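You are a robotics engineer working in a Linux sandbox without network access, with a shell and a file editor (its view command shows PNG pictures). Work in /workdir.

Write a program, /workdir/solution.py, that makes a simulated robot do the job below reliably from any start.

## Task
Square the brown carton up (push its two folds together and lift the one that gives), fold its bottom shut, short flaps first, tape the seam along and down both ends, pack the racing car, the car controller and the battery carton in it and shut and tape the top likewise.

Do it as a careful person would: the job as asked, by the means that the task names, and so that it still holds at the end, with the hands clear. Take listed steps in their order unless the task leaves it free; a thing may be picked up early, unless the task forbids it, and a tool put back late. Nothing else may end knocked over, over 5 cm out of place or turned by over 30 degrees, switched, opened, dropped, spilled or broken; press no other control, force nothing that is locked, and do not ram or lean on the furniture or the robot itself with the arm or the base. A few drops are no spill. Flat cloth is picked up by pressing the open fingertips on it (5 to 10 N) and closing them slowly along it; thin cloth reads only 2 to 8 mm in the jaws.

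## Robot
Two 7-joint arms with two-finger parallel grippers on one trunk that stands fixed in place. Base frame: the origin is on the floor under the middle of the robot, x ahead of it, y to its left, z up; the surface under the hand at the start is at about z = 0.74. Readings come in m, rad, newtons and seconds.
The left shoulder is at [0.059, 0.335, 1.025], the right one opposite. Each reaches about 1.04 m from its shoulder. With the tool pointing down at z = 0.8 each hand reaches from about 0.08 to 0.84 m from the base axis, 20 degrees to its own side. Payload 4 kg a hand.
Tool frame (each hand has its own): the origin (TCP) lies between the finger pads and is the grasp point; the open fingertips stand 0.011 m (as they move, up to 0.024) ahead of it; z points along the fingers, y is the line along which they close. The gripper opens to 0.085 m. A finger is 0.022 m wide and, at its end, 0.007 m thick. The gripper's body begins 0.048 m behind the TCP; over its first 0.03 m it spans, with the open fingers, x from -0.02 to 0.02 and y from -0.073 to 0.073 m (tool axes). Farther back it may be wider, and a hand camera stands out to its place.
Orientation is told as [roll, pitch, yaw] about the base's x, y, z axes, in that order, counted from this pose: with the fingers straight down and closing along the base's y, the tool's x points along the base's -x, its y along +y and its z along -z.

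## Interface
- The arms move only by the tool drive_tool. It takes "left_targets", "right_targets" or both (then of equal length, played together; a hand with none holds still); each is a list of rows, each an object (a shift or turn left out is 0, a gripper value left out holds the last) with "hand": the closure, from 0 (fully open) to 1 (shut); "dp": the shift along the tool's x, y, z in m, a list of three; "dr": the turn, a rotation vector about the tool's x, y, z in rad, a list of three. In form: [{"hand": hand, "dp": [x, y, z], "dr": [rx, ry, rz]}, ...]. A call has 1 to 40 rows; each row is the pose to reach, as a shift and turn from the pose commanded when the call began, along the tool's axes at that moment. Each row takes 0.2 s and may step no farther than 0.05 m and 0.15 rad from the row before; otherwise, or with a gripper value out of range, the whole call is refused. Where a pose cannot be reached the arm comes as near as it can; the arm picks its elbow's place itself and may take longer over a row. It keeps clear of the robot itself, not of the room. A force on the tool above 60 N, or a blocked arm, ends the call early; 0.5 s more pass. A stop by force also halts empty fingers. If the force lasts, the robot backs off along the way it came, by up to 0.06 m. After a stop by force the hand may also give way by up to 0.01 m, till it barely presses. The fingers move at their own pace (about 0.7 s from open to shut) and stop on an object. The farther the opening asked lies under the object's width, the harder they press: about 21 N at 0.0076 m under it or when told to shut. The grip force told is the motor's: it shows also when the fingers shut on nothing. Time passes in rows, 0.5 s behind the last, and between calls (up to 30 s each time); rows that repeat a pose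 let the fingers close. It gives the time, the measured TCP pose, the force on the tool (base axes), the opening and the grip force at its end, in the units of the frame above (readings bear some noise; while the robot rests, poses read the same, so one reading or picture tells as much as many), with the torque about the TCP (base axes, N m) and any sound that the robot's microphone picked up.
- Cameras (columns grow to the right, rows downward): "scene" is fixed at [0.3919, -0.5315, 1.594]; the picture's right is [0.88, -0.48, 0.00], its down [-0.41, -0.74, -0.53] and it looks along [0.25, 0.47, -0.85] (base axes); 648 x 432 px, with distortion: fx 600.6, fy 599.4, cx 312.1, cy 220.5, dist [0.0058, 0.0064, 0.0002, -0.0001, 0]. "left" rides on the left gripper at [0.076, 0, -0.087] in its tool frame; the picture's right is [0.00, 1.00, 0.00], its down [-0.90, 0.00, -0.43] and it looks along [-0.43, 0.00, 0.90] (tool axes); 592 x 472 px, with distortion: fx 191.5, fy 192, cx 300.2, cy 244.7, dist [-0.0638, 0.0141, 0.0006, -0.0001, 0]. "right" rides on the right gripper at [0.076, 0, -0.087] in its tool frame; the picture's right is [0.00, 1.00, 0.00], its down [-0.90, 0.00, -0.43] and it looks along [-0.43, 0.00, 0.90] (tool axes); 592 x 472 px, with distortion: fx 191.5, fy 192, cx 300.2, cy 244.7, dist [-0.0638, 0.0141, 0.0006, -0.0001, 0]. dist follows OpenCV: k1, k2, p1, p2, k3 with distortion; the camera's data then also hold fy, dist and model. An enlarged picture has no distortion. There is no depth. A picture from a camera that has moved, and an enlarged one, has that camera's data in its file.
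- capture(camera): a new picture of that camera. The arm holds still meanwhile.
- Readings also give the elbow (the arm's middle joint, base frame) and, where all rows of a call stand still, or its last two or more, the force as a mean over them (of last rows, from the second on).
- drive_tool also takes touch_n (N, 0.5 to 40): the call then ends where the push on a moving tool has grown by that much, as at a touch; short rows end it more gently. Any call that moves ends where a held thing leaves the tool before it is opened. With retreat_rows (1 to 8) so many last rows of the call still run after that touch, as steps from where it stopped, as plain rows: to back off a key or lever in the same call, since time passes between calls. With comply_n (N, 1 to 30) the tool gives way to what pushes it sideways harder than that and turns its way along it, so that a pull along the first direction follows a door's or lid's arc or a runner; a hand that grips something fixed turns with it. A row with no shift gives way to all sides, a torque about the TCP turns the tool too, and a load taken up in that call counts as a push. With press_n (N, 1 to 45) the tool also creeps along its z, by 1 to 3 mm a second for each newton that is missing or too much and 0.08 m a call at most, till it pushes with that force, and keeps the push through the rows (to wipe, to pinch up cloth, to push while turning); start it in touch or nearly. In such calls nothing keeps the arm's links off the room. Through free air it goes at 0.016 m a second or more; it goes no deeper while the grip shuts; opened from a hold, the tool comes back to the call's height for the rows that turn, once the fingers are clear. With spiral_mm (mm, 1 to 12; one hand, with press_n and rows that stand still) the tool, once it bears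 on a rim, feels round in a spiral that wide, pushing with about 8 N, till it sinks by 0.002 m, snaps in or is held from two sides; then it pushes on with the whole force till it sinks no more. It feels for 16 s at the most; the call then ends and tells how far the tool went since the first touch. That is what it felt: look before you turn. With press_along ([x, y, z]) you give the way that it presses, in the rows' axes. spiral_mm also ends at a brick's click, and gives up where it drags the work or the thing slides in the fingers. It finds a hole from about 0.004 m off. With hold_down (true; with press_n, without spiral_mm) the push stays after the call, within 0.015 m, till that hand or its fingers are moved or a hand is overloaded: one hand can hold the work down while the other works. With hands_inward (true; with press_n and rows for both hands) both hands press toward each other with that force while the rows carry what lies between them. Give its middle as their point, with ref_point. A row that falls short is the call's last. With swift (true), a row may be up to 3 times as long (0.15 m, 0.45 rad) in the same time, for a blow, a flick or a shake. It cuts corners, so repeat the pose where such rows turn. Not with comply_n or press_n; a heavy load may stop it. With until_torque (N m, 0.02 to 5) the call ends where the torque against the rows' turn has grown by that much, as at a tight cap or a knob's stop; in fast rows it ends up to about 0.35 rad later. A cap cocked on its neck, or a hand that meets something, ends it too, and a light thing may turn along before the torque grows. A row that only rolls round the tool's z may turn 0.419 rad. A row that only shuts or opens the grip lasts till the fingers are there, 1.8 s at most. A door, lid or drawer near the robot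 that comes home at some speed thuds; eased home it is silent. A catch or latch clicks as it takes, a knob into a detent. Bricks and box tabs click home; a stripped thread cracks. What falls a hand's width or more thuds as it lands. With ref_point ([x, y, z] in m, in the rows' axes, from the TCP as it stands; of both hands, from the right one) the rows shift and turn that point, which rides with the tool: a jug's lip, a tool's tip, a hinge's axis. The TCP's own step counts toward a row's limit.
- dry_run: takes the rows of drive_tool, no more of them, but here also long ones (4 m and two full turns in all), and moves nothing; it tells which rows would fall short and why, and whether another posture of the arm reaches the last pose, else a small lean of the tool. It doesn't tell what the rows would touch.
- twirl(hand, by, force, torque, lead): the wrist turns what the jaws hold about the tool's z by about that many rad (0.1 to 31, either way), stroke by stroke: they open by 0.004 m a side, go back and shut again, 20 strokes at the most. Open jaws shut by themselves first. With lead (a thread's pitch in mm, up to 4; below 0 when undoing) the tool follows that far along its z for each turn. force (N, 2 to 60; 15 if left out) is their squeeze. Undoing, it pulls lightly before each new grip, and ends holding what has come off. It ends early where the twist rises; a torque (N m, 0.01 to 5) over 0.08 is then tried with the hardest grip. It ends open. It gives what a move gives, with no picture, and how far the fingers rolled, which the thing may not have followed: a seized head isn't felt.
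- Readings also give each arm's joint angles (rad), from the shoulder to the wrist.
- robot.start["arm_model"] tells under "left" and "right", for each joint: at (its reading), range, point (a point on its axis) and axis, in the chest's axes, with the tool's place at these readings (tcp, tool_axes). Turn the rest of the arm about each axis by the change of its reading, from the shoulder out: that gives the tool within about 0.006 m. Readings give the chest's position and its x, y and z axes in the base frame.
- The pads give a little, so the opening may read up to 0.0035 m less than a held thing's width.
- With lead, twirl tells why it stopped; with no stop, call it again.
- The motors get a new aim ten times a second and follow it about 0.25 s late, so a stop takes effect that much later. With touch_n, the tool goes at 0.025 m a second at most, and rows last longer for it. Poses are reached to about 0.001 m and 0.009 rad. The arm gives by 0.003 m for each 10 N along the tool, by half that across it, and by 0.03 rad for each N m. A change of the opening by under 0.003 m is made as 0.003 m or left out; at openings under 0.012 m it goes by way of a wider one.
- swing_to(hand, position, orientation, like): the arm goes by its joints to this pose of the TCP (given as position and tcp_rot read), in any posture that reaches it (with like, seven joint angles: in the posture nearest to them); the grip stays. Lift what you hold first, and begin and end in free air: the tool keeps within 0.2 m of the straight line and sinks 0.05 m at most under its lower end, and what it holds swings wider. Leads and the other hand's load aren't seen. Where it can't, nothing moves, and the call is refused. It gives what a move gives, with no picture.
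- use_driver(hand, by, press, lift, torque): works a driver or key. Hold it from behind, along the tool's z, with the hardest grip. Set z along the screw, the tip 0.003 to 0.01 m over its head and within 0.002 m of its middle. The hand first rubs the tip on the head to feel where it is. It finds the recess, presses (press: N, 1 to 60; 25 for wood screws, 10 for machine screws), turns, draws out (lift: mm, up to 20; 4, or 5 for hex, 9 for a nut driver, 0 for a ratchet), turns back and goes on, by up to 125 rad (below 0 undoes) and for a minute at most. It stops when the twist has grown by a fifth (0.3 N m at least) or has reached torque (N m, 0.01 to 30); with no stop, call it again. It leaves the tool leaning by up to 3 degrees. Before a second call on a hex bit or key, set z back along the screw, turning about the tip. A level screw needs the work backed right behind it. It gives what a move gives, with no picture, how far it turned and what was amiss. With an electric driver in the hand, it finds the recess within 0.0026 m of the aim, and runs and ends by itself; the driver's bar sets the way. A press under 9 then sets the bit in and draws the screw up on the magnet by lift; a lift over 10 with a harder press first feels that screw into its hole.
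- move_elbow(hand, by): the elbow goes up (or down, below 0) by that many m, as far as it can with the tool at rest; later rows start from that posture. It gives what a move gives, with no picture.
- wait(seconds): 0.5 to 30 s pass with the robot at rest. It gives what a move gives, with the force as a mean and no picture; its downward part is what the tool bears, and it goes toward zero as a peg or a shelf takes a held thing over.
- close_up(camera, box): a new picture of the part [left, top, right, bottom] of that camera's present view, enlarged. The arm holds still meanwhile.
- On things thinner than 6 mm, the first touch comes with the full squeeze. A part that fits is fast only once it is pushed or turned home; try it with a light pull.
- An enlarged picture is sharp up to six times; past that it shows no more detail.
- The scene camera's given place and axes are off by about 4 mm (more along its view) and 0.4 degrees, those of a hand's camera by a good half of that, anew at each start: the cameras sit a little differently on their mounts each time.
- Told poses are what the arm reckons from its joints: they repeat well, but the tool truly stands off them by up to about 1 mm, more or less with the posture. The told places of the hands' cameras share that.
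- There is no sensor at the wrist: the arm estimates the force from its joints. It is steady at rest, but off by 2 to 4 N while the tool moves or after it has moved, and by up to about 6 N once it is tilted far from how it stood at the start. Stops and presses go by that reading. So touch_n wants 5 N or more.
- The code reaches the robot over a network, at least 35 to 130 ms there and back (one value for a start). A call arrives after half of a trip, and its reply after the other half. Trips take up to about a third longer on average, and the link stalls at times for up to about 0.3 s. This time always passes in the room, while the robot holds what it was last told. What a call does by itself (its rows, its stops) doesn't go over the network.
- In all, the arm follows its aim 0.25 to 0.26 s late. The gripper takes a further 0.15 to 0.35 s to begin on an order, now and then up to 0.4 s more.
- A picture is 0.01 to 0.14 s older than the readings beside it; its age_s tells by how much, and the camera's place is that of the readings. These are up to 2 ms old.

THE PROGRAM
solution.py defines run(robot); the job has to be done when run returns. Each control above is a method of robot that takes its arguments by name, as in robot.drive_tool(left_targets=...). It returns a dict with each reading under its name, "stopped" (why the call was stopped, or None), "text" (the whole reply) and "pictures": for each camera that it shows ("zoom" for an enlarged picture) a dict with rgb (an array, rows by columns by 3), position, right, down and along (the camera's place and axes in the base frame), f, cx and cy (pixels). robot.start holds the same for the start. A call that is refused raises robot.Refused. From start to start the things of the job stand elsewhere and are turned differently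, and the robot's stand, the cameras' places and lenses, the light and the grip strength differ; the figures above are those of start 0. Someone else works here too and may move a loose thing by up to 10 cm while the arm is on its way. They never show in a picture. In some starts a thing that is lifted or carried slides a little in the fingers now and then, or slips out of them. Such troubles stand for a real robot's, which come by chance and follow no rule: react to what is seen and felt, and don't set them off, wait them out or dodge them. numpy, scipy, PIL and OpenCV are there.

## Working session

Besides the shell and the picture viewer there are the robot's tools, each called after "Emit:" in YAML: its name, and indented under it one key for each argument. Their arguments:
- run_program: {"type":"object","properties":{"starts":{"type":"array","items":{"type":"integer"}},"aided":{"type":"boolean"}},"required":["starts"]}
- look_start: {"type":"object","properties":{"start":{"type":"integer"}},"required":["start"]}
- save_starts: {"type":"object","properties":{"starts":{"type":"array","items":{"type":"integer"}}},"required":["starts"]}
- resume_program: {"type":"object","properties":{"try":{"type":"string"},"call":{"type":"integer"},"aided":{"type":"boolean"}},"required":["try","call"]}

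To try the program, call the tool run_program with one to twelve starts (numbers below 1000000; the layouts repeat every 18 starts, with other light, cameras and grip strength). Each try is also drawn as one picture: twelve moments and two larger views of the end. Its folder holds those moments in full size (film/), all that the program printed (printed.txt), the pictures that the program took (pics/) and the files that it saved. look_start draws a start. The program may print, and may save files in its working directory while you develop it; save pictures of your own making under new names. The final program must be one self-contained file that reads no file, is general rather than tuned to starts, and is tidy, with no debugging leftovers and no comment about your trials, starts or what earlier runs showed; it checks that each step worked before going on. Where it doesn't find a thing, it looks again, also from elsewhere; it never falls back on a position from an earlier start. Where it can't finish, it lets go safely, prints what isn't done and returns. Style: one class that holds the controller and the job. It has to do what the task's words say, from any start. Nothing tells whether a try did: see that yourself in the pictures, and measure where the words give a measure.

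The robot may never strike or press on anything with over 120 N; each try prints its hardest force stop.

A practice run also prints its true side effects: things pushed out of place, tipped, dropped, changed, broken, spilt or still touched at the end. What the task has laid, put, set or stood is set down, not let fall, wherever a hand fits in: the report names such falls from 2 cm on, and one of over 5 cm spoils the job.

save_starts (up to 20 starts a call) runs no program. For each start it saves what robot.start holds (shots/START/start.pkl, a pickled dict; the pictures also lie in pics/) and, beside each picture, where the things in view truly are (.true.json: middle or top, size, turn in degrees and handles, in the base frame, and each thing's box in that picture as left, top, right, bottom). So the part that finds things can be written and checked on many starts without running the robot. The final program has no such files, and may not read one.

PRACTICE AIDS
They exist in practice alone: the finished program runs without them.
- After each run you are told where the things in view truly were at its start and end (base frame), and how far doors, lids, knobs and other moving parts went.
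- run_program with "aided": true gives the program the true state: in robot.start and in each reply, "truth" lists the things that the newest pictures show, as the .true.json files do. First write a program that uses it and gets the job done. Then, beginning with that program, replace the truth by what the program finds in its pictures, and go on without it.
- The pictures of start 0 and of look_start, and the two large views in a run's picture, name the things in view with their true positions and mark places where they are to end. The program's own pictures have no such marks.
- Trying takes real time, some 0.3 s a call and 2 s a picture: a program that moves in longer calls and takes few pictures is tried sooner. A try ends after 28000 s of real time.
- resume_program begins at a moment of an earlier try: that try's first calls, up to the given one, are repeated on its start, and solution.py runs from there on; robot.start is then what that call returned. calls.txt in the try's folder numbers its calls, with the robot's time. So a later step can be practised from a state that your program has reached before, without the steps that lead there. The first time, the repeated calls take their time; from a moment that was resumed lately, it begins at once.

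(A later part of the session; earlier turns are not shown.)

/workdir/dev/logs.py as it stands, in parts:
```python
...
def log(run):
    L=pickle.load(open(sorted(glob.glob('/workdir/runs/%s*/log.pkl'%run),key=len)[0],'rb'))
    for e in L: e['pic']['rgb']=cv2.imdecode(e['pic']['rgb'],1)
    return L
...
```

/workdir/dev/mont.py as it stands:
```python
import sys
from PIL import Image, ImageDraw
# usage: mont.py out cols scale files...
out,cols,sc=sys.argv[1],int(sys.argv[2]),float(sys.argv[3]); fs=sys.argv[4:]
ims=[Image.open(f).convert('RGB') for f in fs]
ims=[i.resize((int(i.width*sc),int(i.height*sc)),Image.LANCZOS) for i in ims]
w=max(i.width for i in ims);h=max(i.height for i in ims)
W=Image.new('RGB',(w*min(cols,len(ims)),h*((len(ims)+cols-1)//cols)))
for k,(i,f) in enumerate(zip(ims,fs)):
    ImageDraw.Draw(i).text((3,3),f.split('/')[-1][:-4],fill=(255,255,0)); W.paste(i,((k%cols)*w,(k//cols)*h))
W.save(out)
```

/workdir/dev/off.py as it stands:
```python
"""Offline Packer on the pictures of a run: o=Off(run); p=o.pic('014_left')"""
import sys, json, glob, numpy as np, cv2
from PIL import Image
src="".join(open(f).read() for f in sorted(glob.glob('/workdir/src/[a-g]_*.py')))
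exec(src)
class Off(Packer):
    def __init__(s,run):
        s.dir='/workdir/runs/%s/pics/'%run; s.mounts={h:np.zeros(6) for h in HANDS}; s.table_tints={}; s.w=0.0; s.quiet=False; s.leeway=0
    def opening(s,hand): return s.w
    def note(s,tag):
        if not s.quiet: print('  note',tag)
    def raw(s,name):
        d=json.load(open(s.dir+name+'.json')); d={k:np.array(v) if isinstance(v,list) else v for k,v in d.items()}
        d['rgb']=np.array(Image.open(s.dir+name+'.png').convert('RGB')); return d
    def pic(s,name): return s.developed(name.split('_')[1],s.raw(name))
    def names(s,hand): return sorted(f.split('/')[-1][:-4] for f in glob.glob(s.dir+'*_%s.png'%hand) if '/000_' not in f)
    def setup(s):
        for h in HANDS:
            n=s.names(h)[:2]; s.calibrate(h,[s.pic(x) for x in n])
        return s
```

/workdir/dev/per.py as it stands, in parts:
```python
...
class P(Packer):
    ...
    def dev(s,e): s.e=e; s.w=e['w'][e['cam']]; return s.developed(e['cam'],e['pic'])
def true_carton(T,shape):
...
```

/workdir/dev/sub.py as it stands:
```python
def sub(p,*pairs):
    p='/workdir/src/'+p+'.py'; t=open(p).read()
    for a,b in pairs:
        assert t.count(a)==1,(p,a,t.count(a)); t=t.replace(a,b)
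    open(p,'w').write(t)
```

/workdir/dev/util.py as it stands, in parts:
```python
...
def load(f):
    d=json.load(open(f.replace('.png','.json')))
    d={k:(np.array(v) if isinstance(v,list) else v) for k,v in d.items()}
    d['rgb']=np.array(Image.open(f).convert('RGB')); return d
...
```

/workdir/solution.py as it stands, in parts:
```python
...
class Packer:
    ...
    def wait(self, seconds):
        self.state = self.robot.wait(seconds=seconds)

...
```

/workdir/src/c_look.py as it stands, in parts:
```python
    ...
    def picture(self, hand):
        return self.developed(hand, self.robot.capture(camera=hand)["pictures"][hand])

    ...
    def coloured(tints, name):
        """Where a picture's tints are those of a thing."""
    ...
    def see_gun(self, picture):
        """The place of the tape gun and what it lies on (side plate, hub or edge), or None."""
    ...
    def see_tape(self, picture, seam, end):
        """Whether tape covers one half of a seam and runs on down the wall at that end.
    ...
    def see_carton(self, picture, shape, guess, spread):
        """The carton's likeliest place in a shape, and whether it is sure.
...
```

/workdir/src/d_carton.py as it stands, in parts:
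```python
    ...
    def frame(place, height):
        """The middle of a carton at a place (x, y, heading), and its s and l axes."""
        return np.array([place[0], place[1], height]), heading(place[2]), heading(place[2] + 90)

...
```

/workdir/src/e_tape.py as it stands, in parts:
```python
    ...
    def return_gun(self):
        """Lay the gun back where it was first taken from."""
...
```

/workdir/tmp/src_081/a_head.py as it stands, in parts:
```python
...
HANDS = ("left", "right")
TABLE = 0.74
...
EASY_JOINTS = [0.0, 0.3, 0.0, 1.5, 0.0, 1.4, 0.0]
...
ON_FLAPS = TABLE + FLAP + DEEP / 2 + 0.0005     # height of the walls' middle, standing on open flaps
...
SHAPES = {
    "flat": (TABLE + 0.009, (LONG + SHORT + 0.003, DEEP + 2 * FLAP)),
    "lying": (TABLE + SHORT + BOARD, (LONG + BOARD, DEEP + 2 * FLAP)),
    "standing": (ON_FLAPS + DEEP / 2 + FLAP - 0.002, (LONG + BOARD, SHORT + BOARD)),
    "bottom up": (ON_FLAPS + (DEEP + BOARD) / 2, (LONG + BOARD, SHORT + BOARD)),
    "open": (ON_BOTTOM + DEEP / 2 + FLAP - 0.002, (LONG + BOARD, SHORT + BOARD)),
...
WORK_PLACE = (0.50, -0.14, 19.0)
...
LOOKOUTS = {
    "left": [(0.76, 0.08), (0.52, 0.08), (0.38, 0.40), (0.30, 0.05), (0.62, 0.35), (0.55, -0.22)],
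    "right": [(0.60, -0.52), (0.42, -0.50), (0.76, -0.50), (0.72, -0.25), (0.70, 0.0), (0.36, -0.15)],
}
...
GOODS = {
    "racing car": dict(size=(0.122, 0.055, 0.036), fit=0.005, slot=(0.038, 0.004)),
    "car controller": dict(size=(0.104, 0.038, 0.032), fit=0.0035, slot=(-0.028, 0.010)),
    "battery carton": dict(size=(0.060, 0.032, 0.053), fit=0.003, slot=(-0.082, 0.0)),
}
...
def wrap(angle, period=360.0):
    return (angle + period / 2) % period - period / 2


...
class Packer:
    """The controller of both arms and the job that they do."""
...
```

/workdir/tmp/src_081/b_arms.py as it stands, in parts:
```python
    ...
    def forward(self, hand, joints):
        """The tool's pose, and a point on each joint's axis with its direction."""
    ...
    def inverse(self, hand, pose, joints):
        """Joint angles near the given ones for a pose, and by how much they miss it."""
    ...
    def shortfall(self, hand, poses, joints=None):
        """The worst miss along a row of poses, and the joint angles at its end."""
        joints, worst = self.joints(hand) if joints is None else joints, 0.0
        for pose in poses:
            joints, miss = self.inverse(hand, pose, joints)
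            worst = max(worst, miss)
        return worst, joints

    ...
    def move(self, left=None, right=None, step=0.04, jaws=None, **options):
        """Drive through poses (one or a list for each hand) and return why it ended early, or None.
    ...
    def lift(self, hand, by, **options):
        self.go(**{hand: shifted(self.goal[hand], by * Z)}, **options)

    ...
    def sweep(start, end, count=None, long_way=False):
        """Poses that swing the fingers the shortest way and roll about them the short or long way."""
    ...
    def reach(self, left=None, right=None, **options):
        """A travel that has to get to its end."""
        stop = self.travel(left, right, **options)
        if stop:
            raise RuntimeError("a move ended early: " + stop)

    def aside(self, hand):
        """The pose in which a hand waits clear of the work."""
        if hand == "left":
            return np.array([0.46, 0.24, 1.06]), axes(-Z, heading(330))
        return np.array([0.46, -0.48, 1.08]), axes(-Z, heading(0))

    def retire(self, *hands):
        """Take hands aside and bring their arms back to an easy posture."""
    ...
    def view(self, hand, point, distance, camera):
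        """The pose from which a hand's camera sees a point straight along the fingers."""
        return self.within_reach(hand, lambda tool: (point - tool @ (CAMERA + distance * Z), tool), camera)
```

```bash
cd /workdir/dev; python3 vf.py 084; cd ..; cp tmp/m.png tmp/m084.png; python3 - <<'E'
import json,glob,numpy as np
for f in sorted(glob.glob('runs/084_start84/pics/*.json'))[3:]:
    d=json.load(open(f)); print(f.split('/')[-1][:-5],np.round(d['position'],2).tolist(),end=' | ')
E
echo; grep -v "capture\|drive_tool$" runs/084_start84/calls.txt | head -20; ls runs/084_start84/film
```

```text
005_left [0.53, 0.1, 1.15] | 006_right [0.53, -0.34, 1.15] | 009_left [0.53, 0.1, 1.15] | 010_right [0.53, -0.34, 1.15] | 012_left [0.7, 0.1, 1.17] | 014_left [0.42, 0.14, 1.1] | 018_left [0.48, 0.16, 0.92] | 031_left [0.64, 0.14, 1.1] | 034_left [0.7, 0.2, 0.92] | 048_left [0.74, 0.12, 1.1] | 052_left [0.73, 0.21, 0.9] | 056_left [0.74, 0.12, 1.1] | 058_left [0.76, 0.16, 1.1] | 062_left [0.84, 0.12, 0.95] | 076_right [0.53, -0.24, 1.16] | 079_right [0.43, -0.11, 1.16] | 088_right [0.47, -0.2, 1.16] | 106_right [0.47, -0.12, 1.24] | 109_right [0.47, -0.12, 1.24] | 124_right [0.5, -0.14, 1.24] | 126_right [0.5, -0.14, 1.24] | 137_right [0.5, -0.14, 1.24] | 156_right [0.55, -0.12, 1.24] | 163_right [0.57, -0.12, 1.24] | 166_right [0.55, -0.5, 1.14] | 169_right [0.58, -0.52, 0.94] | 172_right [0.58, -0.52, 0.87] | 177_right [0.68, -0.35, 1.09] | 179_right [0.73, -0.19, 1.02] | 191_right [0.36, -0.28, 1.04] | 205_right [0.52, -0.64, 0.89] | 214_right [0.54, -0.13, 1.24] | 216_left [0.31, -0.24, 1.08] | 219_left [0.29, -0.24, 1.13] | 227_right [0.55, -0.13, 1.24] | 229_right [0.55, -0.51, 1.14] | 233_right [0.58, -0.52, 0.93] | 236_right [0.58, -0.53, 0.87] | 240_right [0.69, -0.34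, 1.09] | 252_right [0.56, -0.51, 1.14] | 254_right [0.5, -0.43, 1.14] | 256_right [0.64, -0.59, 1.14] | 258_right [0.6, -0.52, 1.17] | 260_right [0.44, -0.51, 1.17] | 263_right [0.72, -0.49, 1.17] | 265_right [0.72, -0.25, 1.17] | 267_right [0.66, -0.02, 1.17] | 275_right [0.56, -0.5, 1.17] | 277_right [0.5, -0.42, 1.16] | 279_right [0.65, -0.58, 1.17] | 282_right [0.61, -0.51, 1.2] | 284_right [0.45, -0.5, 1.2] | 286_right [0.73, -0.48, 1.2] | 288_right [0.72, -0.24, 1.19] | 290_right [0.66, -0.01, 1.18] | 292_right [0.73, -0.09, 1.15] | 294_right [0.73, -0.09, 1.15] | 296_right [0.69, -0.01, 1.15] | 298_right [0.73, -0.1, 1.15] | 301_right [0.83, -0.08, 1.0] | 304_right [0.72, -0.1, 1.15] | 306_right [0.68, -0.01, 1.15] | 308_right [0.73, -0.1, 1.15] | 312_right [0.83, -0.08, 0.99] | 323_right [0.55, -0.52, 1.17] | 328_right [0.57, -0.11, 1.25] | 330_right [0.56, -0.52, 1.17] | 333_right [0.59, -0.55, 0.97] | 344_right [0.55, -0.53, 1.14] | 349_right [0.55, -0.13, 1.24] | 351_right [0.55, -0.53, 1.14] | 355_right [0.58, -0.55, 0.94] | 358_right [0.58, -0.55, 0.87] | 362_right [0.66, -0.36, 1.09] | 364_right [0.7, -0.18, 1.01] | 376_right [0.34, -0.31, 1.04] | 386_right [0.52, -0.64, 0.89] | 395_right [0.5, -0.15, 1.24] | 397_left [0.31, -0.24, 1.08] | 399_right [0.69, -0.1, 1.08] | 401_right [0.5, -0.15, 1.24] | 417_right [0.5, -0.14, 1.24] | 419_right [0.5, -0.14, 1.24] | 421_right [0.5, -0.14, 1.24] | 423_right [0.55, -0.28, 1.24] | 427_left [0.41, 0.53, 1.09] | 430_left [0.43, 0.49, 0.92] | 443_right [0.5, -0.14, 1.24] | 445_right [0.5, -0.14, 1.24] | 447_right [0.55, -0.28, 1.24] | 451_left [0.44, 0.42, 1.09] | 454_left [0.44, 0.4, 0.92] | 467_right [0.5, -0.14, 1.24] | 469_right [0.5, -0.14, 1.24] | 471_right [0.55, -0.28, 1.24] | 474_left [0.44, 0.3, 1.09] | 478_left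 [0.37, 0.4, 0.91] | 491_right [0.5, -0.14, 1.24] | 493_right [0.5, -0.14, 1.24] | 495_right [0.55, -0.28, 1.24] | 497_right [0.5, -0.14, 1.24] | 514_right [0.55, -0.12, 1.24] | 516_right [0.55, -0.13, 1.24] | 519_right [0.55, -0.51, 1.14] | 522_right [0.58, -0.52, 0.94] | 525_right [0.58, -0.52, 0.87] | 529_right [0.66, -0.36, 1.01] | 531_right [0.7, -0.19, 0.93] | 541_right [0.33, -0.31, 0.95] | 552_right [0.52, -0.64, 0.89] | 560_right [0.5, -0.14, 1.24] | 562_left [0.32, -0.23, 1.0] | 564_right [0.7, -0.1, 0.99] | 
78 160.6 s wait
353 685.3 s move_elbow
365 720.9 s move_elbow
00_0s.png
01_35s.png
02_72s.png
03_112s.png
04_161s.png
05_226s.png
06_324s.png
07_452s.png
08_625s.png
09_735s.png
10_862s.png
11_1007s.png
```

View /workdir/tmp/m084.png

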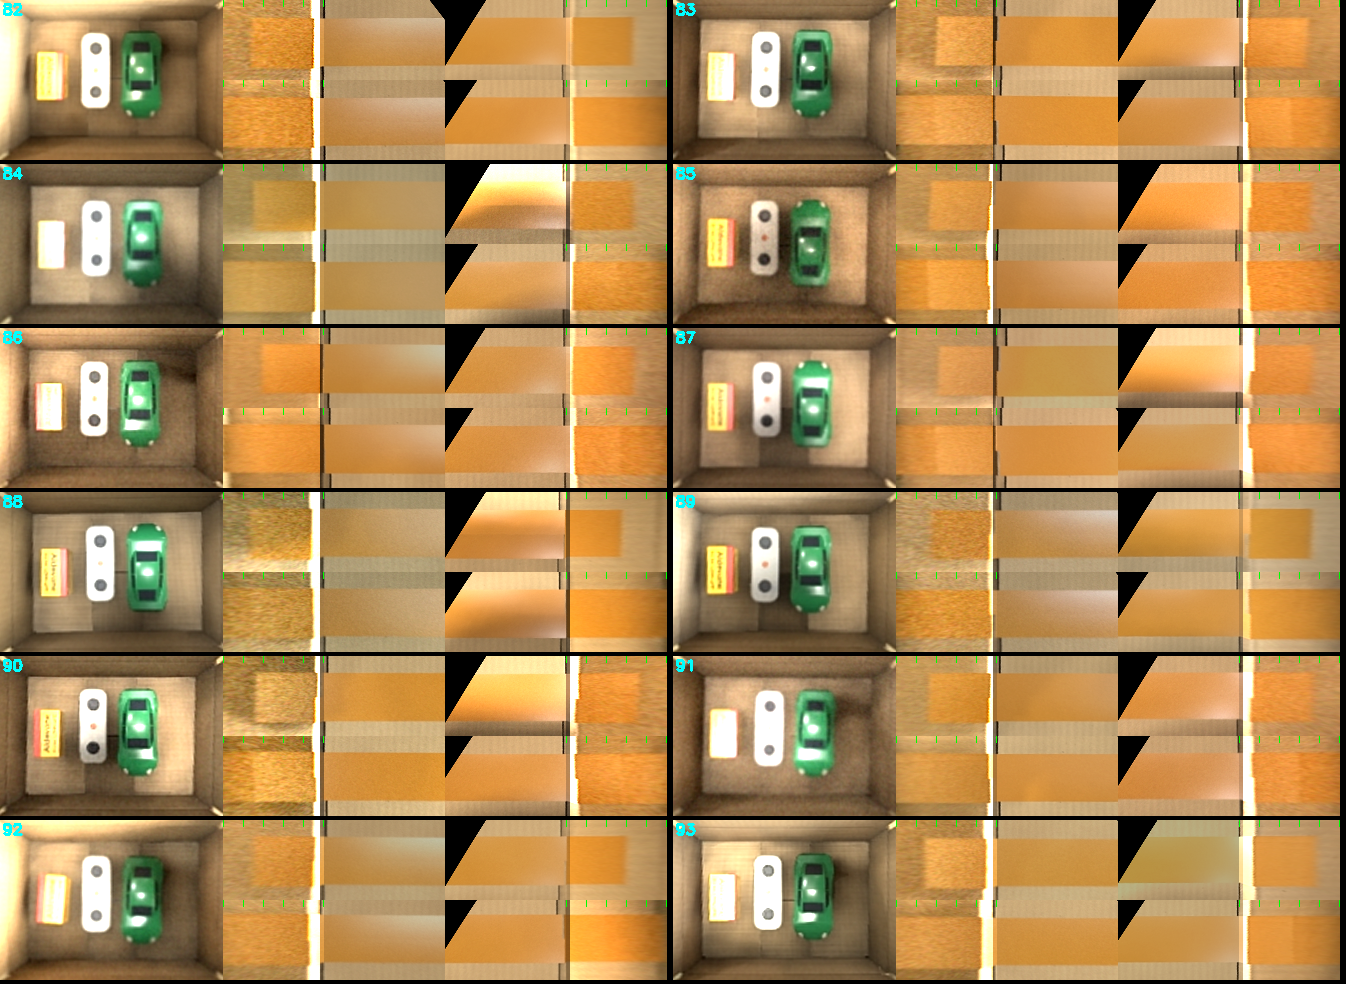

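```bash
cd /workdir; P=runs/084_start84/pics; python3 dev/mont.py tmp/a.png 4 0.62 $P/156_right.png $P/163_right.png $P/191_right.png $P/214_right.png $P/216_left.png $P/219_left.png $P/227_right.png $P/240_right.png $P/252_right.png $P/265_right.png $P/292_right.png $P/397_left.png; cd dev; python3 - <<'E'
from off import *
o=Off('084_start84').setup()
for n in ('156_right','163_right','214_right','227_right','328_right','349_right','395_right'):
    p,sure=o.see_carton(o.pic(n),'bottom up',WORK_PLACE,16); print(n,np.round(p,3),sure,o.support,round(o.score,2))
p,_=o.see_carton(o.pic('214_right'),'bottom up',WORK_PLACE,16)
for n in ('216_left','219_left'):
    print(n,o.see_tape(o.pic(n),o.frame(p,SHAPES['bottom up'][0]),-1),np.round(o.taped,2))
p,_=o.see_carton(o.pic('395_right'),'bottom up',WORK_PLACE,16)
print(o.see_tape(o.pic('397_left'),o.frame(p,SHAPES['bottom up'][0]),-1),np.round(o.taped,2))
E
```

```text
  note mount left [ 1.0241638  -0.82661238 -0.26307705  1.64730281  0.71050361  0.32204839] 74 of 88
  note mount right [-1.51536987 -0.75879737 -0.23334919  1.34260986 -0.52473513 -0.24713518] 96 of 199
156_right [ 0.536 -0.133 20.634] True [ 4.  9. 11. 11.] 1.12
163_right [ 0.539 -0.131 20.417] True [ 4.  9. 10. 10.] 1.17
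214_right [ 0.503 -0.145 20.493] True [12. 12. 12. 12.] 1.47
227_right [ 0.538 -0.133 20.191] True [ 4.  7. 10. 11.] 1.17
328_right [ 0.501 -0.142 19.391] True [ 8. 11. 12. 12.] 1.35
349_right [ 0.503 -0.146 20.366] True [ 6. 11. 12. 12.] 1.18
395_right [ 0.503 -0.146 20.453] True [ 9. 12. 12. 12.] 1.48
216_left False [0.22 0.27 0.33 0.41 0.51 0.02 0.03 0.04 0.04]
219_left False [0.31 0.37 0.44 0.51 0.56 0.01 0.03 0.03 0.04]
True [0.22 0.27 0.33 0.41 0.51 0.58 0.58 0.52 0.46]
```

View /workdir/tmp/a.png

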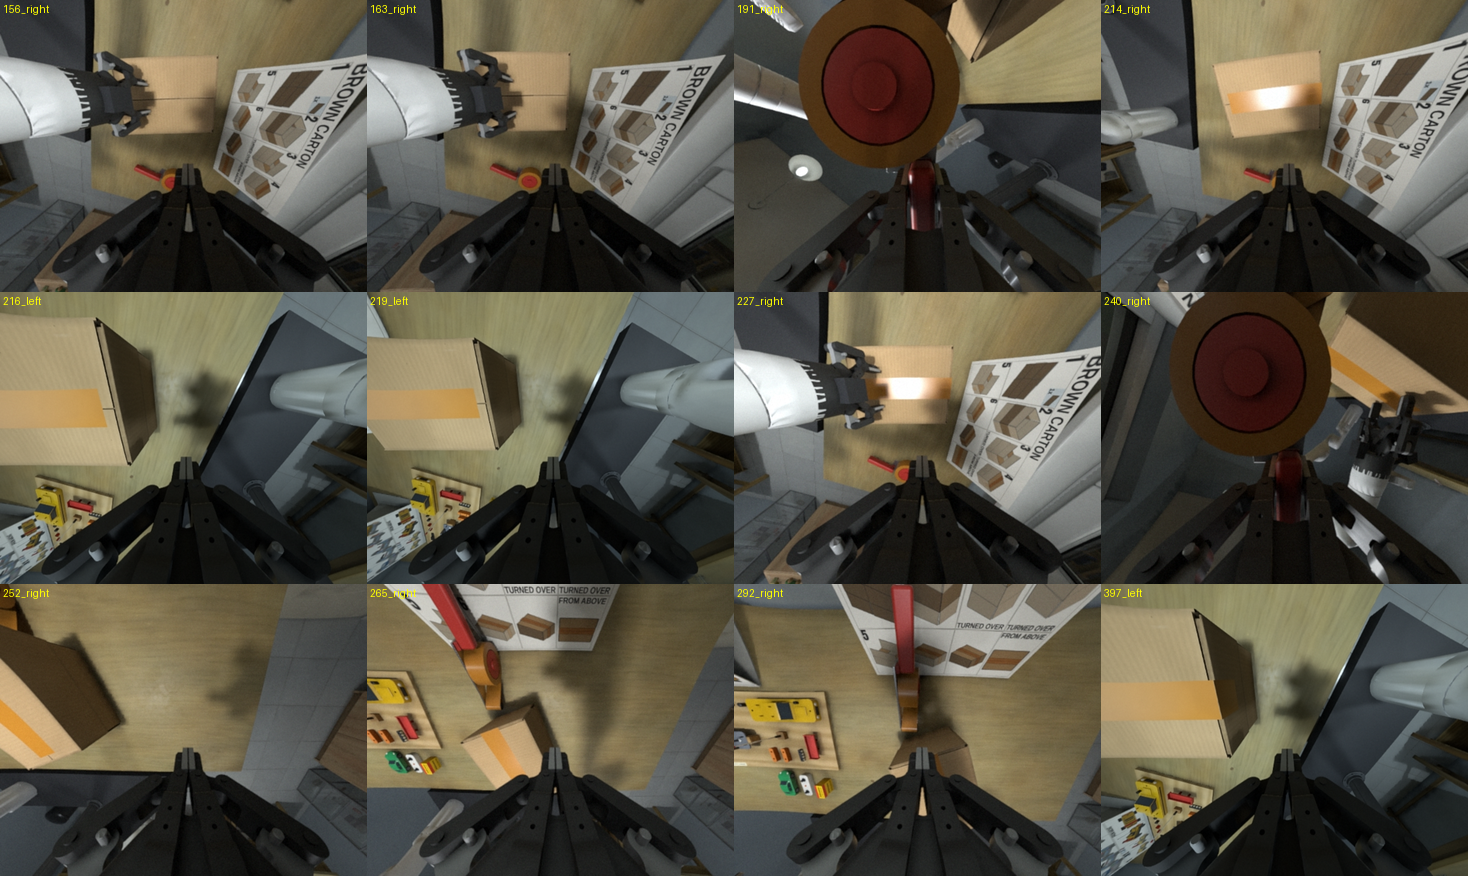

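```bash
cd /workdir; sed -n 215,262p runs/084_start84/calls.txt | awk '{printf "%s %s %s | ",$1,$2,substr($4,1,4)}'; echo; python3 dev/mont.py tmp/a.png 3 0.7 runs/084_start84/film/07_452s.png runs/084_start84/pics/267_right.png runs/084_start84/pics/290_right.png; cat > /tmp/q.py <<'E'
import sys,pickle; sys.path.insert(0,'/workdir/dev')
from off import *
class R: pass
r=R(); r.start=pickle.load(open('/workdir/shots/12/start.pkl','rb')); p=Packer(r)
np.set_printoptions(precision=2,suppress=True,linewidth=150)
for hand in HANDS:
    q=np.array(EASY_JOINTS); last=p.aside(hand); q,_=p.inverse(hand,last,q); print(hand,'aside',q,p.forward(hand,q)[2][[3,5]])
    for spot in LOOKOUTS[hand]:
        v=p.view(hand,np.array([*spot,TABLE+0.03]),0.4,X); m,q=p.shortfall(hand,p.sweep(last,v),q); last=v
        print(' ',spot,'tcp',v[0],'wrist',p.forward(hand,q)[2][5],'elbow',p.forward(hand,q)[2][3],q,round(m,3))
E
python3 /tmp/q.py
```

```text
215 446.0 capt | 216 447.2 driv | 217 447.4 capt | 218 449.0 driv | 219 449.1 capt | 220 452.1 driv | 221 452.2 capt | 222 454.2 driv | 223 454.3 capt | 224 457.1 driv | 225 457.2 capt | 226 459.9 driv | 227 461.1 driv | 228 462.5 driv | 229 463.3 driv | 230 468.2 driv | 231 469.3 driv | 232 470.3 driv | 233 470.4 capt | 234 472.4 driv | 235 472.5 capt | 236 475.1 driv | 237 475.1 capt | 238 477.1 driv | 239 477.2 capt | 240 478.9 driv | 241 479.0 capt | 242 481.2 driv | 243 481.3 capt | 244 483.4 driv | 245 483.5 capt | 246 485.8 driv | 247 485.9 capt | 248 487.1 driv | 249 487.2 capt | 250 488.0 driv | 251 488.1 capt | 252 489.5 driv | 253 489.6 capt | 254 490.8 driv | 255 490.9 capt | 256 492.3 driv | 257 494.1 driv | 258 494.2 capt | 259 495.8 driv | 260 497.7 driv | 261 497.8 capt | 262 499.1 driv | 
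left aside [ 0.13  0.25 -0.12  1.53  0.03  1.37  0.27] [[0.16 0.32 1.43]
 [0.46 0.24 1.37]]
  (0.76, 0.08) tcp [0.64 0.1  1.07] wrist [0.59 0.12 1.37] elbow [0.3  0.24 1.35] [ 0.39  0.67  0.03  0.84 -0.02  1.48 -0.37] 0.0
  (0.52, 0.08) tcp [0.44 0.08 1.08] wrist [0.44 0.08 1.39] elbow [0.19 0.26 1.42] [ 0.56  0.35 -0.01  1.31  0.    1.48 -0.58] 0.0
  (0.38, 0.4) tcp [0.37 0.42 1.09] wrist [0.43 0.43 1.39] elbow [0.13 0.35 1.44] [-0.2   0.17  0.1   1.54 -0.01  1.64  0.3 ] 0.0
  (0.3, 0.05) tcp [0.23 0.04 1.08] wrist [0.24 0.02 1.39] elbow [0.09 0.3  1.44] [ 0.89  0.12 -0.17  1.61  0.02  1.47 -1.06] 0.0
  (0.62, 0.35) tcp [0.54 0.35 1.08] wrist [0.54 0.35 1.39] elbow [0.23 0.34 1.41] [-0.01  0.42  0.06  1.21 -0.02  1.52  0.06] 0.0
  (0.55, -0.22) tcp [ 0.44 -0.18  1.07] wrist [ 0.42 -0.14  1.38] elbow [0.23 0.11 1.34] [ 0.92  0.73 -0.    0.72  0.    1.54 -0.93] 0.0
right aside [-0.3   0.28  0.08  1.42 -0.02  1.44  0.38] [[ 0.17 -0.37  1.43]
 [ 0.46 -0.48  1.39]]
  (0.6, -0.52) tcp [ 0.52 -0.52  1.08] wrist [ 0.52 -0.52  1.39] elbow [ 0.23 -0.4   1.4 ] [-0.37  0.46  0.05  1.14 -0.02  1.54  0.41] 0.0
  (0.42, -0.5) tcp [ 0.36 -0.51  1.09] wrist [ 0.37 -0.52  1.4 ] elbow [ 0.1  -0.36  1.44] [-0.52  0.12  0.02  1.6  -0.    1.47  0.55] 0.0
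  (0.76, -0.5) tcp [ 0.65 -0.49  1.07] wrist [ 0.62 -0.48  1.38] elbow [ 0.32 -0.41  1.35] [-0.27  0.69  0.    0.77 -0.    1.57  0.27] 0.0
  (0.72, -0.25) tcp [ 0.64 -0.25  1.08] wrist [ 0.64 -0.25  1.39] elbow [ 0.34 -0.3   1.34] [ 0.13  0.73 -0.    0.67  0.    1.74 -0.14] 0.0
  (0.7, 0.0) tcp [ 0.6  -0.02  1.07] wrist [ 0.57 -0.03  1.38] elbow [ 0.3  -0.2   1.34] [ 0.53  0.72 -0.    0.72  0.    1.6  -0.53] 0.0
  (0.36, -0.15) tcp [ 0.32 -0.12  1.09] wrist [ 0.36 -0.09  1.39] elbow [ 0.12 -0.29  1.44] [ 0.66  0.18 -0.02  1.54  0.    1.58 -0.69] 0.0
```

View /workdir/tmp/a.png

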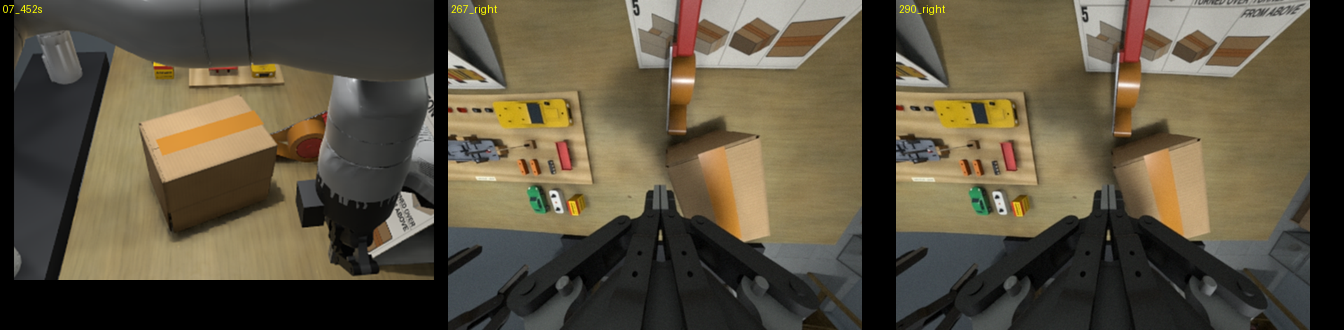

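```bash
cd /workdir; cat src/[a-g]_*.py > solution.py; cat >> solution.py <<'E'

def run(robot):
    np.set_printoptions(precision=2,suppress=True,linewidth=150)
    st=robot.wait(seconds=0.5)
    for h in HANDS: print(h,np.round(st[h+'_position'],2),np.round(st[h+'_tcp_rot'],2),np.array(st[h+'_joint angles']),st[h+'_elbow'])
    print(robot.start['text'][:600])
    robot.capture(camera='scene'); robot.capture(camera='left'); robot.capture(camera='right')
E
```

```text
(no output)
```

Emit:
resume_program:
  try: "084_start84"
  call: 226

```text
start 84: the program ran to its end; ended at 461 s after 4 calls; force stops 1, the hardest at 72 N; side effects: none; picture: runs/085_start84/film.png
truly, at the start (base frame, m): racing car middle [0.404, 0.167, 0.758], turned -7.0 degrees; brown carton inside top [0.485, -0.025, 0.828], turned -149.0 degrees; car controller middle [0.655, 0.143, 0.756], turned 49.0 degrees; battery carton middle [0.773, 0.119, 0.766], turned 118.0 degrees; brown carton back top flap middle [0.411, -0.231, 0.752], turned to 0.0 degrees (shut 90.0, open 0.0); brown carton back wall middle [0.363, -0.151, 0.752], turned to 178.0 degrees (shut 90.0, open 0.0); brown carton right top flap middle [0.379, -0.246, 0.745], turned to -0.0 degrees (shut 90.0, open 0.0); spoiler middle [0.565, 0.305, 0.771], turned -90.0 degrees; brown carton back bottom flap middle [0.314, -0.071, 0.752], turned to 0.0 degrees (shut 90.0, open 0.0); brown carton front top flap middle [0.556, -0.143, 0.742], turned to 0.0 degrees (shut 90.0, open 0.0); brown carton left top flap middle [0.584, -0.122, 0.749], turned to 0.0 degrees (shut 90.0, open 0.0); brown carton left wall middle [0.538, -0.045, 0.749], turned to 2.0 degrees (shut 90.0, open 0.0); lamp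 bar middle [0.52, 0.378, 0.76], turned -90.0 degrees; brown carton left bottom flap middle [0.491, 0.032, 0.749], turned to 0.0 degrees (shut 90.0, open 0.0); brown carton front bottom flap middle [0.459, 0.017, 0.742], turned to 0.0 degrees (shut 90.0, open 0.0); aerial tube middle [0.6, 0.435, 0.818], turned -90.0 degrees
truly, at the end (base frame, m): brown carton middle [0.471, -0.063, 0.876], turned -159.0 degrees; racing car middle [0.377, 0.49, 0.758], turned 0.0 degrees; brown carton inside top [0.502, -0.144, 0.921], turned -159.0 degrees; car controller middle [0.377, 0.401, 0.756], turned 0.0 degrees; battery carton middle [0.376, 0.311, 0.766], turned 0.0 degrees; spoiler middle [0.565, 0.305, 0.771], turned -90.0 degrees; lamp bar middle [0.52, 0.378, 0.76], turned -90.0 degrees; brown carton front bottom flap middle [0.486, -0.104, 0.927], turned to 90.0 degrees (shut 90.0, open 0.0); bumper middle [0.52, 0.442, 0.762], turned -90.0 degrees; aerial tube middle [0.6, 0.435, 0.818], turned -90.0 degrees; brown carton front top flap middle [0.471, -0.063, 0.783], turned to 0.4 degrees (shut 90.0, open 0.0); brown carton left bottom flap middle [0.575, -0.117, 0.923], turned to 89.8 degrees (shut 90.0, open 0.0); bumper middle [0.52, 0.492, 0.762], turned -90.0 degrees; brown carton right bottom flap middle [0.428, -0.172, 0.923], turned to 89.8 degrees (shut 90.0, open 0.0); brown carton left wall middle [0.616, -0.102, 0.876], turned to 89.8 degrees (shut 90.0, open 0.0); truck body middle [0.693, 0.385, 0.784], turned -90.0 degrees
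truly, parts that move: brown carton back top flap turns from 90 (shut) to 0 (open) degrees: 0 at the start, -1.3 to 1.5 on the way, 1.2 at the end; brown carton back wall turns from 90 (shut) to 0 (open) degrees: 178 at the start, 45.7 to 178 on the way, 90.2 at the end; brown carton right top flap turns from 90 (shut) to 0 (open) degrees: -0 at the start, -0 to -0 on the way, -0 at the end; brown carton back bottom flap turns from 90 (shut) to 0 (open) degrees: 0 at the start, -1.3 to 90.3 on the way, 90 at the end; brown carton front top flap turns from 90 (shut) to 0 (open) degrees: 0 at the start, 0 to 2.2 on the way, 0.4 at the end; brown carton left top flap turns from 90 (shut) to 0 (open) degrees: 0 at the start, 0 to 9.1 on the way, 0.5 at the end; brown carton left wall turns from 90 (shut) to 0 (open) degrees: 2 at the start, 2 to 134.3 on the way, 89.8 at the end; brown carton left bottom flap turns from 90 (shut) to 0 (open) degrees: 0 at the start, 0 to 91.5 on the way, 89.8 at the end
left [0.41 0.28 1.05] [ 0.05 -0.08  2.56] [-0.67  0.38 -1.14  1.61  0.3   1.47  0.09] [0.171, 0.4301, 1.4181]
right [0.41 0.19 1.05] [-0.22  0.02  3.01] [ 0.75  0.69 -0.45  0.95  0.22  1.35 -1.23] [0.2568, -0.1541, 1.3521]
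t: 459.9
left_position: [0.4101, 0.2733, 1.0542]
left_tcp_rot: [0.086, -0.035, 2.546]
left_wrist_force: [2.9, -2.3, 2.6]
left_moment: [0.29, 0.19, 0.07]
left_grip_width: 0.0699
left_grip_force: 0.1
left_joint angles: [-0.744, 0.365, -1.168, 1.627, 0.26, 1.424, 0.141]
left_elbow: [0.1599, 0.435, 1.4199]
right_position: [0.4054, 0.1948, 1.0486]
right_tcp_rot: [-0.253, -0.001, 2.999]
right_wrist_force: [1.5, -2.2, -0.3]
right_moment: [0.2, 0.3, 0.11]
right_grip_width: 0.0
right_grip_force: 17.4
right_joint angles: [0.721, 0.668, -0.459, 0.99, 0.192, 1.3, -1.229]
right_elbow: [0.258, -0.164, 1.357
```

```bash
cd /workdir/dev; python3 - <<'E'
from off import *
o=Off('084_start84'); o.quiet=True; o.setup()
for n in ('263','265','267','288','290','292'):
    p=o.see_gun(o.pic(n+'_right')); print(n,p and (np.round(p[:3],3),p[3]))
E
cat per.py | head -30; cd ..; python3 - <<'E'
import glob,re,numpy as np
D=[]
for f in sorted(glob.glob('runs/0[6-8]*/dev.txt')):
    last=None
    for l in open(f):
        m=re.match(r't\d+ see #\d+ (standing|open|bottom up|shut) (\S+) (\S+) (\S+) (True|False) err \[(.*?)\]',l)
        if not m: continue
        p=np.array([float(m[2]),float(m[3]),float(m[4])]); e=np.array(m[6].split(),float); tr=p-e*[1e-3,1e-3,1]
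        if m[1] in('standing','open'): last=tr
        elif last is not None: D.append((f[5:16],m[1],m[5],(tr-last)*[1e3,1e3,1],e)); last=None
mv=np.array([d[3] for d in D]); e=np.array([d[4] for d in D])
print(len(D),'moved pct',np.percentile(np.hypot(mv[:,0],mv[:,1]),[50,90,99,100]).round(1),'ang',np.abs(mv[:,2]).max(),'err',np.percentile(np.hypot(e[:,0],e[:,1]),[50,90,99,100]).round(1))
for d in D:
    if np.hypot(*d[3][:2])>10 or np.hypot(*d[4][:2])>5 or d[2]=='False': print(d[0],d[1],d[2],d[3].round(1),d[4])
E
```

```text
263 None
265 None
267 (array([  0.458,   0.292, 180.052]), 'hub')
288 None
290 (array([ 7.97000e-01, -8.10000e-02,  1.72581e+02]), 'edge')
292 None
import sys,glob,time; sys.path.insert(0,'/workdir/dev')
from logs import *
exec(''.join(open(f).read() for f in sorted(glob.glob('/workdir/src/[a-g]_*.py'))))
np.set_printoptions(precision=1,suppress=True,linewidth=170)
class P(Packer):
    def __init__(s,L=None,quiet=True):
        class R: start=pickle.load(open('/workdir/shots/0/start.pkl','rb'))
        Packer.__init__(s,R); s.w=0; s.notes=[]
        if L is not None and 'mount' in L[0]:
            for h,idx in (('left',(0,2)),('right',(1,3))): s.calibrate(h,[s.dev(L[i]) for i in idx])
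    def note(s,t): s.notes.append(t)
    def opening(s,h): return s.w
    def pose(s,h): return s.e['pose'][h] if hasattr(s,'e') else Packer.pose(s,h)
    def dev(s,e): s.e=e; s.w=e['w'][e['cam']]; return s.developed(e['cam'],e['pic'])
def true_carton(T,shape):
    t=T.get('brown carton back wall'); A=np.array
    if t is None: return None
    if shape=='flat':
        ax=t['axis']; d=unit([ax[1],-ax[0],0]); c=A(t['pivot'])+0.205*d; return (c[0],c[1],bearing(d))
    a=unit(t['axis']); P=A(t['pivot']); v=A(t['centre'])-P
    d=Rotation.from_rotvec(a*0.00175/0.12).as_matrix()@unit(v-a*(v@a)); th=180-t['now']
    u=-cos(th)*d+sin(th)*np.cross(d,a); C=P+0.12*d-0.085*u
    return (C[0],C[1],bearing(d))
def err(p,t,per=180): return 'None' if p is None else '?' if t is None else str(np.array([(p[0]-t[0])*1e3,(p[1]-t[1])*1e3,wrap(p[2]-t[2],per)]))
def txy(t): return t and (*t['centre'][:2],t['yaw'])
def crop(s,pic,P3,r=45,k=3,mask=None):
    u,v=np.clip(s.project(pic,np.array(P3)),[r,r],[592-r,472-r]).astype(int); im=pic['rgb'][v-r:v+r,u-r:u+r]
    im=cv2.resize(im,None,fx=k,fy=k,interpolation=cv2.INTER_CUBIC)
    if mask is not None:
        m=cv2.resize(mask[v-r:v+r,u-r:u+r].astype(np.uint8),None,fx=k,fy=k,interpolation=cv2.INTER_NEAREST)
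81 moved pct [4.  6.6 7.6 8.1] ang 3.700000000000003 err [ 1.1  2.2 10.7 39.5]
082_start66 bottom up False [-3.8 -7.1  1. ] [37.1 13.7 -0.1]
```

```bash
cd /workdir; python3 - <<'E'
import sys
sys.path.insert(0,'dev')
from sub import sub
sub('c_look',
('''        """The place near a guess where the four edges of a level rectangle show best."""
        step, span, best = 0.003, 70 if spread > 45 else 45, (0, guess)
''','''        """The place near a guess where the four edges of a level rectangle show best.

        The wider the spread of headings, the farther from the guess it is sought.
        """
        step, span, best = 0.003, round(np.interp(spread, [6, 16, 50], [5, 45, 70])), (0, guess)
'''),
('''            if least < cv2.contourArea(points) < most and 0.15 < middle[0] < 1.0 and abs(middle[1]) < 0.8:
''','''            if least < cv2.contourArea(points) < most and 0.15 < middle[0] < 1.0 and right < middle[1] < left:
'''),
('''        masks, outlines = [self.coloured(picture["tints"], name)], []
''','''        masks, outlines = [self.coloured(picture["tints"], name)], []
        right, left = SIDES["left" if name in GOODS else "right"]
'''))
sub('a_head',
('''# The points of the table that each hand looks at when it searches
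''','''# The stretch of y in which each hand takes things, and the points that it looks at when it searches
SIDES = {"left": (-0.3, 0.8), "right": (-0.8, 0.1)}
'''))
sub('c_sight',
('''or self.see_gun(views["right"][1])
''','''or self.see_gun(views["right"][1])
        self.retire("right")
'''),
('''        close = 0.33 if name in GOODS else 0.37

        def look(spot, distance):
            self.reach(**{hand: self.view(hand, np.array([*spot[:2], TABLE + 0.03]), distance, X)}, jaws={hand: 0})
            return see(self.picture(hand))
''','''        close, other = (0.33, "right") if name in GOODS else (0.37, "left")

        def look(spot, distance):
            pose = self.view(hand, np.array([*spot[:2], TABLE + 0.03]), distance, X)
            if math.dist(pose[0][:2], self.goal[other][0][:2]) < HAND_ROOM:
                return None
            self.reach(**{hand: pose}, jaws={hand: 0})
            return see(self.picture(hand))
'''),
('''        """The carton's place if it has a given shape, else None. The left hand may be holding it."""
        height, aimed = SHAPES[shape][0], guess
        for count in range(5):
''','''        """The carton's place if it has a given shape, else None.

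        A hand that holds it hides one end, and an edge on the table could pass for the other.
        So a held carton is first sought only close to where it was.
        """
        height, aimed = SHAPES[shape][0], guess
        for count, spread in enumerate((6, 6, 6, 16, 16) if held else (spread, spread, 90, 90, 90)):
'''),
('''shape, aimed, 90 if count > 1 and not held else spread)''','''shape, aimed, spread)'''))
sub('a_head',
('''EASY_JOINTS =''','''HAND_ROOM = 0.22                # from one hand to the other
EASY_JOINTS ='''))
sub('g_job',
('''                if hand == "right" and hand in self.loads:
                    self.lift(hand, max(ON_FLAPS + 0.26 - self.goal[hand][0][2], 0))
                    self.return_gun()
''','''                if hand == "right" and hand in self.loads:
                    self.take_gun_away()
'''))
sub('e_tape',
('''    def gun_at(self''','''    def take_gun_away(self):
        """Break off the taping: raise the gun as far as the arm allows, swing it aside and lay it back."""
        position, tool = self.goal["right"]
        above = np.array([*position[:2], max(position[2], ON_FLAPS + 0.26)])
        self.move(right=(above, tool))
        self.move(right=(np.minimum(above, [0.6, -0.35, above[2]]), tool))
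        if "right" in self.loads:
            self.return_gun()

    def gun_at(self'''))
E
cd dev; cat > /tmp/h.py <<'E'
import sys; sys.path.insert(0,'/workdir/dev')
from per import *
from multiprocessing import Pool
def one(r):
    try: L=log(r)
    except Exception: return []
    s=P(); out=[]
    for i,e in enumerate(L):
        if e['tag'] in('bottom up','shut') and e['pose']['left'][0][2]<1.0 and e['pose']['left'][0][1]<0 and e.get('tint') is not None:
            s.mounts['right']=e['mount']; s.table_tints['right']=e['tint']; t=true_carton(e['truth'],e['tag'])
            if t is None: continue
            p,sure=s.see_carton(s.dev(e),e['tag'],e['guess'][0],6)
            out.append((r,i,sure,1e3*math.dist(p[:2],t[:2]),abs(wrap(p[2]-t[2],180)),s.support.tolist()))
    return out
R=[d.split('/')[-2] for d in sorted(glob.glob('/workdir/runs/0[5-8]*/log.pkl'))]
D=sum(Pool(6).map(one,R),[])
print(len(R),len(D),'err',np.percentile([d[3] for d in D],[50,90,99,100]),'unsure',sum(not d[2] for d in D))
for d in D:
    if not d[2] or d[3]>4.5 or d[4]>1.5: print(d)
E
python3 /tmp/h.py; python3 - <<'E'
from off import *
o=Off('084_start84'); o.quiet=True; o.setup()
g,_=o.see_carton(o.pic('137_right'),'standing',WORK_PLACE,16); print(np.round(g,3))
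for n in ('156_right','163_right','227_right'):
    p,sure=o.see_carton(o.pic(n),'bottom up',g,6); print(n,np.round(p,3),sure,o.support,round(o.score,2))
for n in ('267','290'):
    p=o.see_gun(o.pic(n+'_right')); print(n,p and (np.round(p[:3],3),p[3]))
E
```

```text
75 175 err [ 1.1  2.3 56.8 60.9] unsure 6
('059_start3', 19, np.False_, 57.08171196780695, np.float64(31.668163106009978), [1.0, 2.0, 2.0, 6.0])
('059_start3', 20, np.False_, 60.86787464877979, np.float64(34.50942518216869), [1.0, 2.0, 3.0, 5.0])
('059_start3', 21, np.False_, 56.66483089552992, np.float64(36.98244768912825), [1.0, 2.0, 3.0, 5.0])
('059_start3', 22, np.False_, 53.66881991341988, np.float64(27.819756867027152), [1.0, 3.0, 5.0, 5.0])
('059_start3', 23, np.False_, 47.74779272350487, np.float64(37.86263704851899), [2.0, 3.0, 3.0, 3.0])
('082_start66', 21, np.False_, 50.07005130779226, np.float64(0.13932130845893198), [5.0, 5.0, 10.0, 10.0])
[ 0.502 -0.141 19.232]
156_right [ 0.501 -0.147 20.609] True [ 4. 12. 12. 12.] 1.09
163_right [ 0.502 -0.145 20.233] True [ 1. 10. 11. 12.] 1.12
227_right [ 0.502 -0.146 20.396] True [ 7. 11. 12. 12.] 1.15
267 None
290 (array([ 7.97000e-01, -8.10000e-02,  1.72581e+02]), 'edge')
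```

```bash
cd /workdir; grep -n "see #1[789]\|see #2[0-4]" runs/082_start66/dev.txt | cut -c1-170
```

```text
38:t187 see #17 standing 0.501 -0.141 88 True err [-0.7 -1.6 -0. ] sc 1.47 [12. 12. 12. 12.] -1.1 wall 90 z 0.876 
40:t209 see #18 standing 0.498 -0.141 19 True err [-2.7 -0.4 -0.1] sc 1.37 [ 4. 12. 12. 12.] 0.4 wall 89 z 0.876 
44:t257 see #19 bottom up 0.534 -0.134 20 False err [37.1 13.7 -0.1] sc 1.10 [ 4.  4. 10. 11.] -0.3 wall 91 z 0.876 bt=2
45:t259 see #20 bottom up 0.532 -0.135 20 True err [34.2 12.9  0.2] sc 1.10 [ 4.  7. 11. 11.] 0.5 wall 91 z 0.876 bt=2
48:t260 see #21 bottom up 0.498 -0.147 20 True err [0.6 0.9 0.5] sc 1.16 [ 6. 12. 12. 12.] 0.5 wall 91 z 0.876 bt=2
49:t264 see #22 gun 0.575 -0.504 -11 err ? mis 0.8
```

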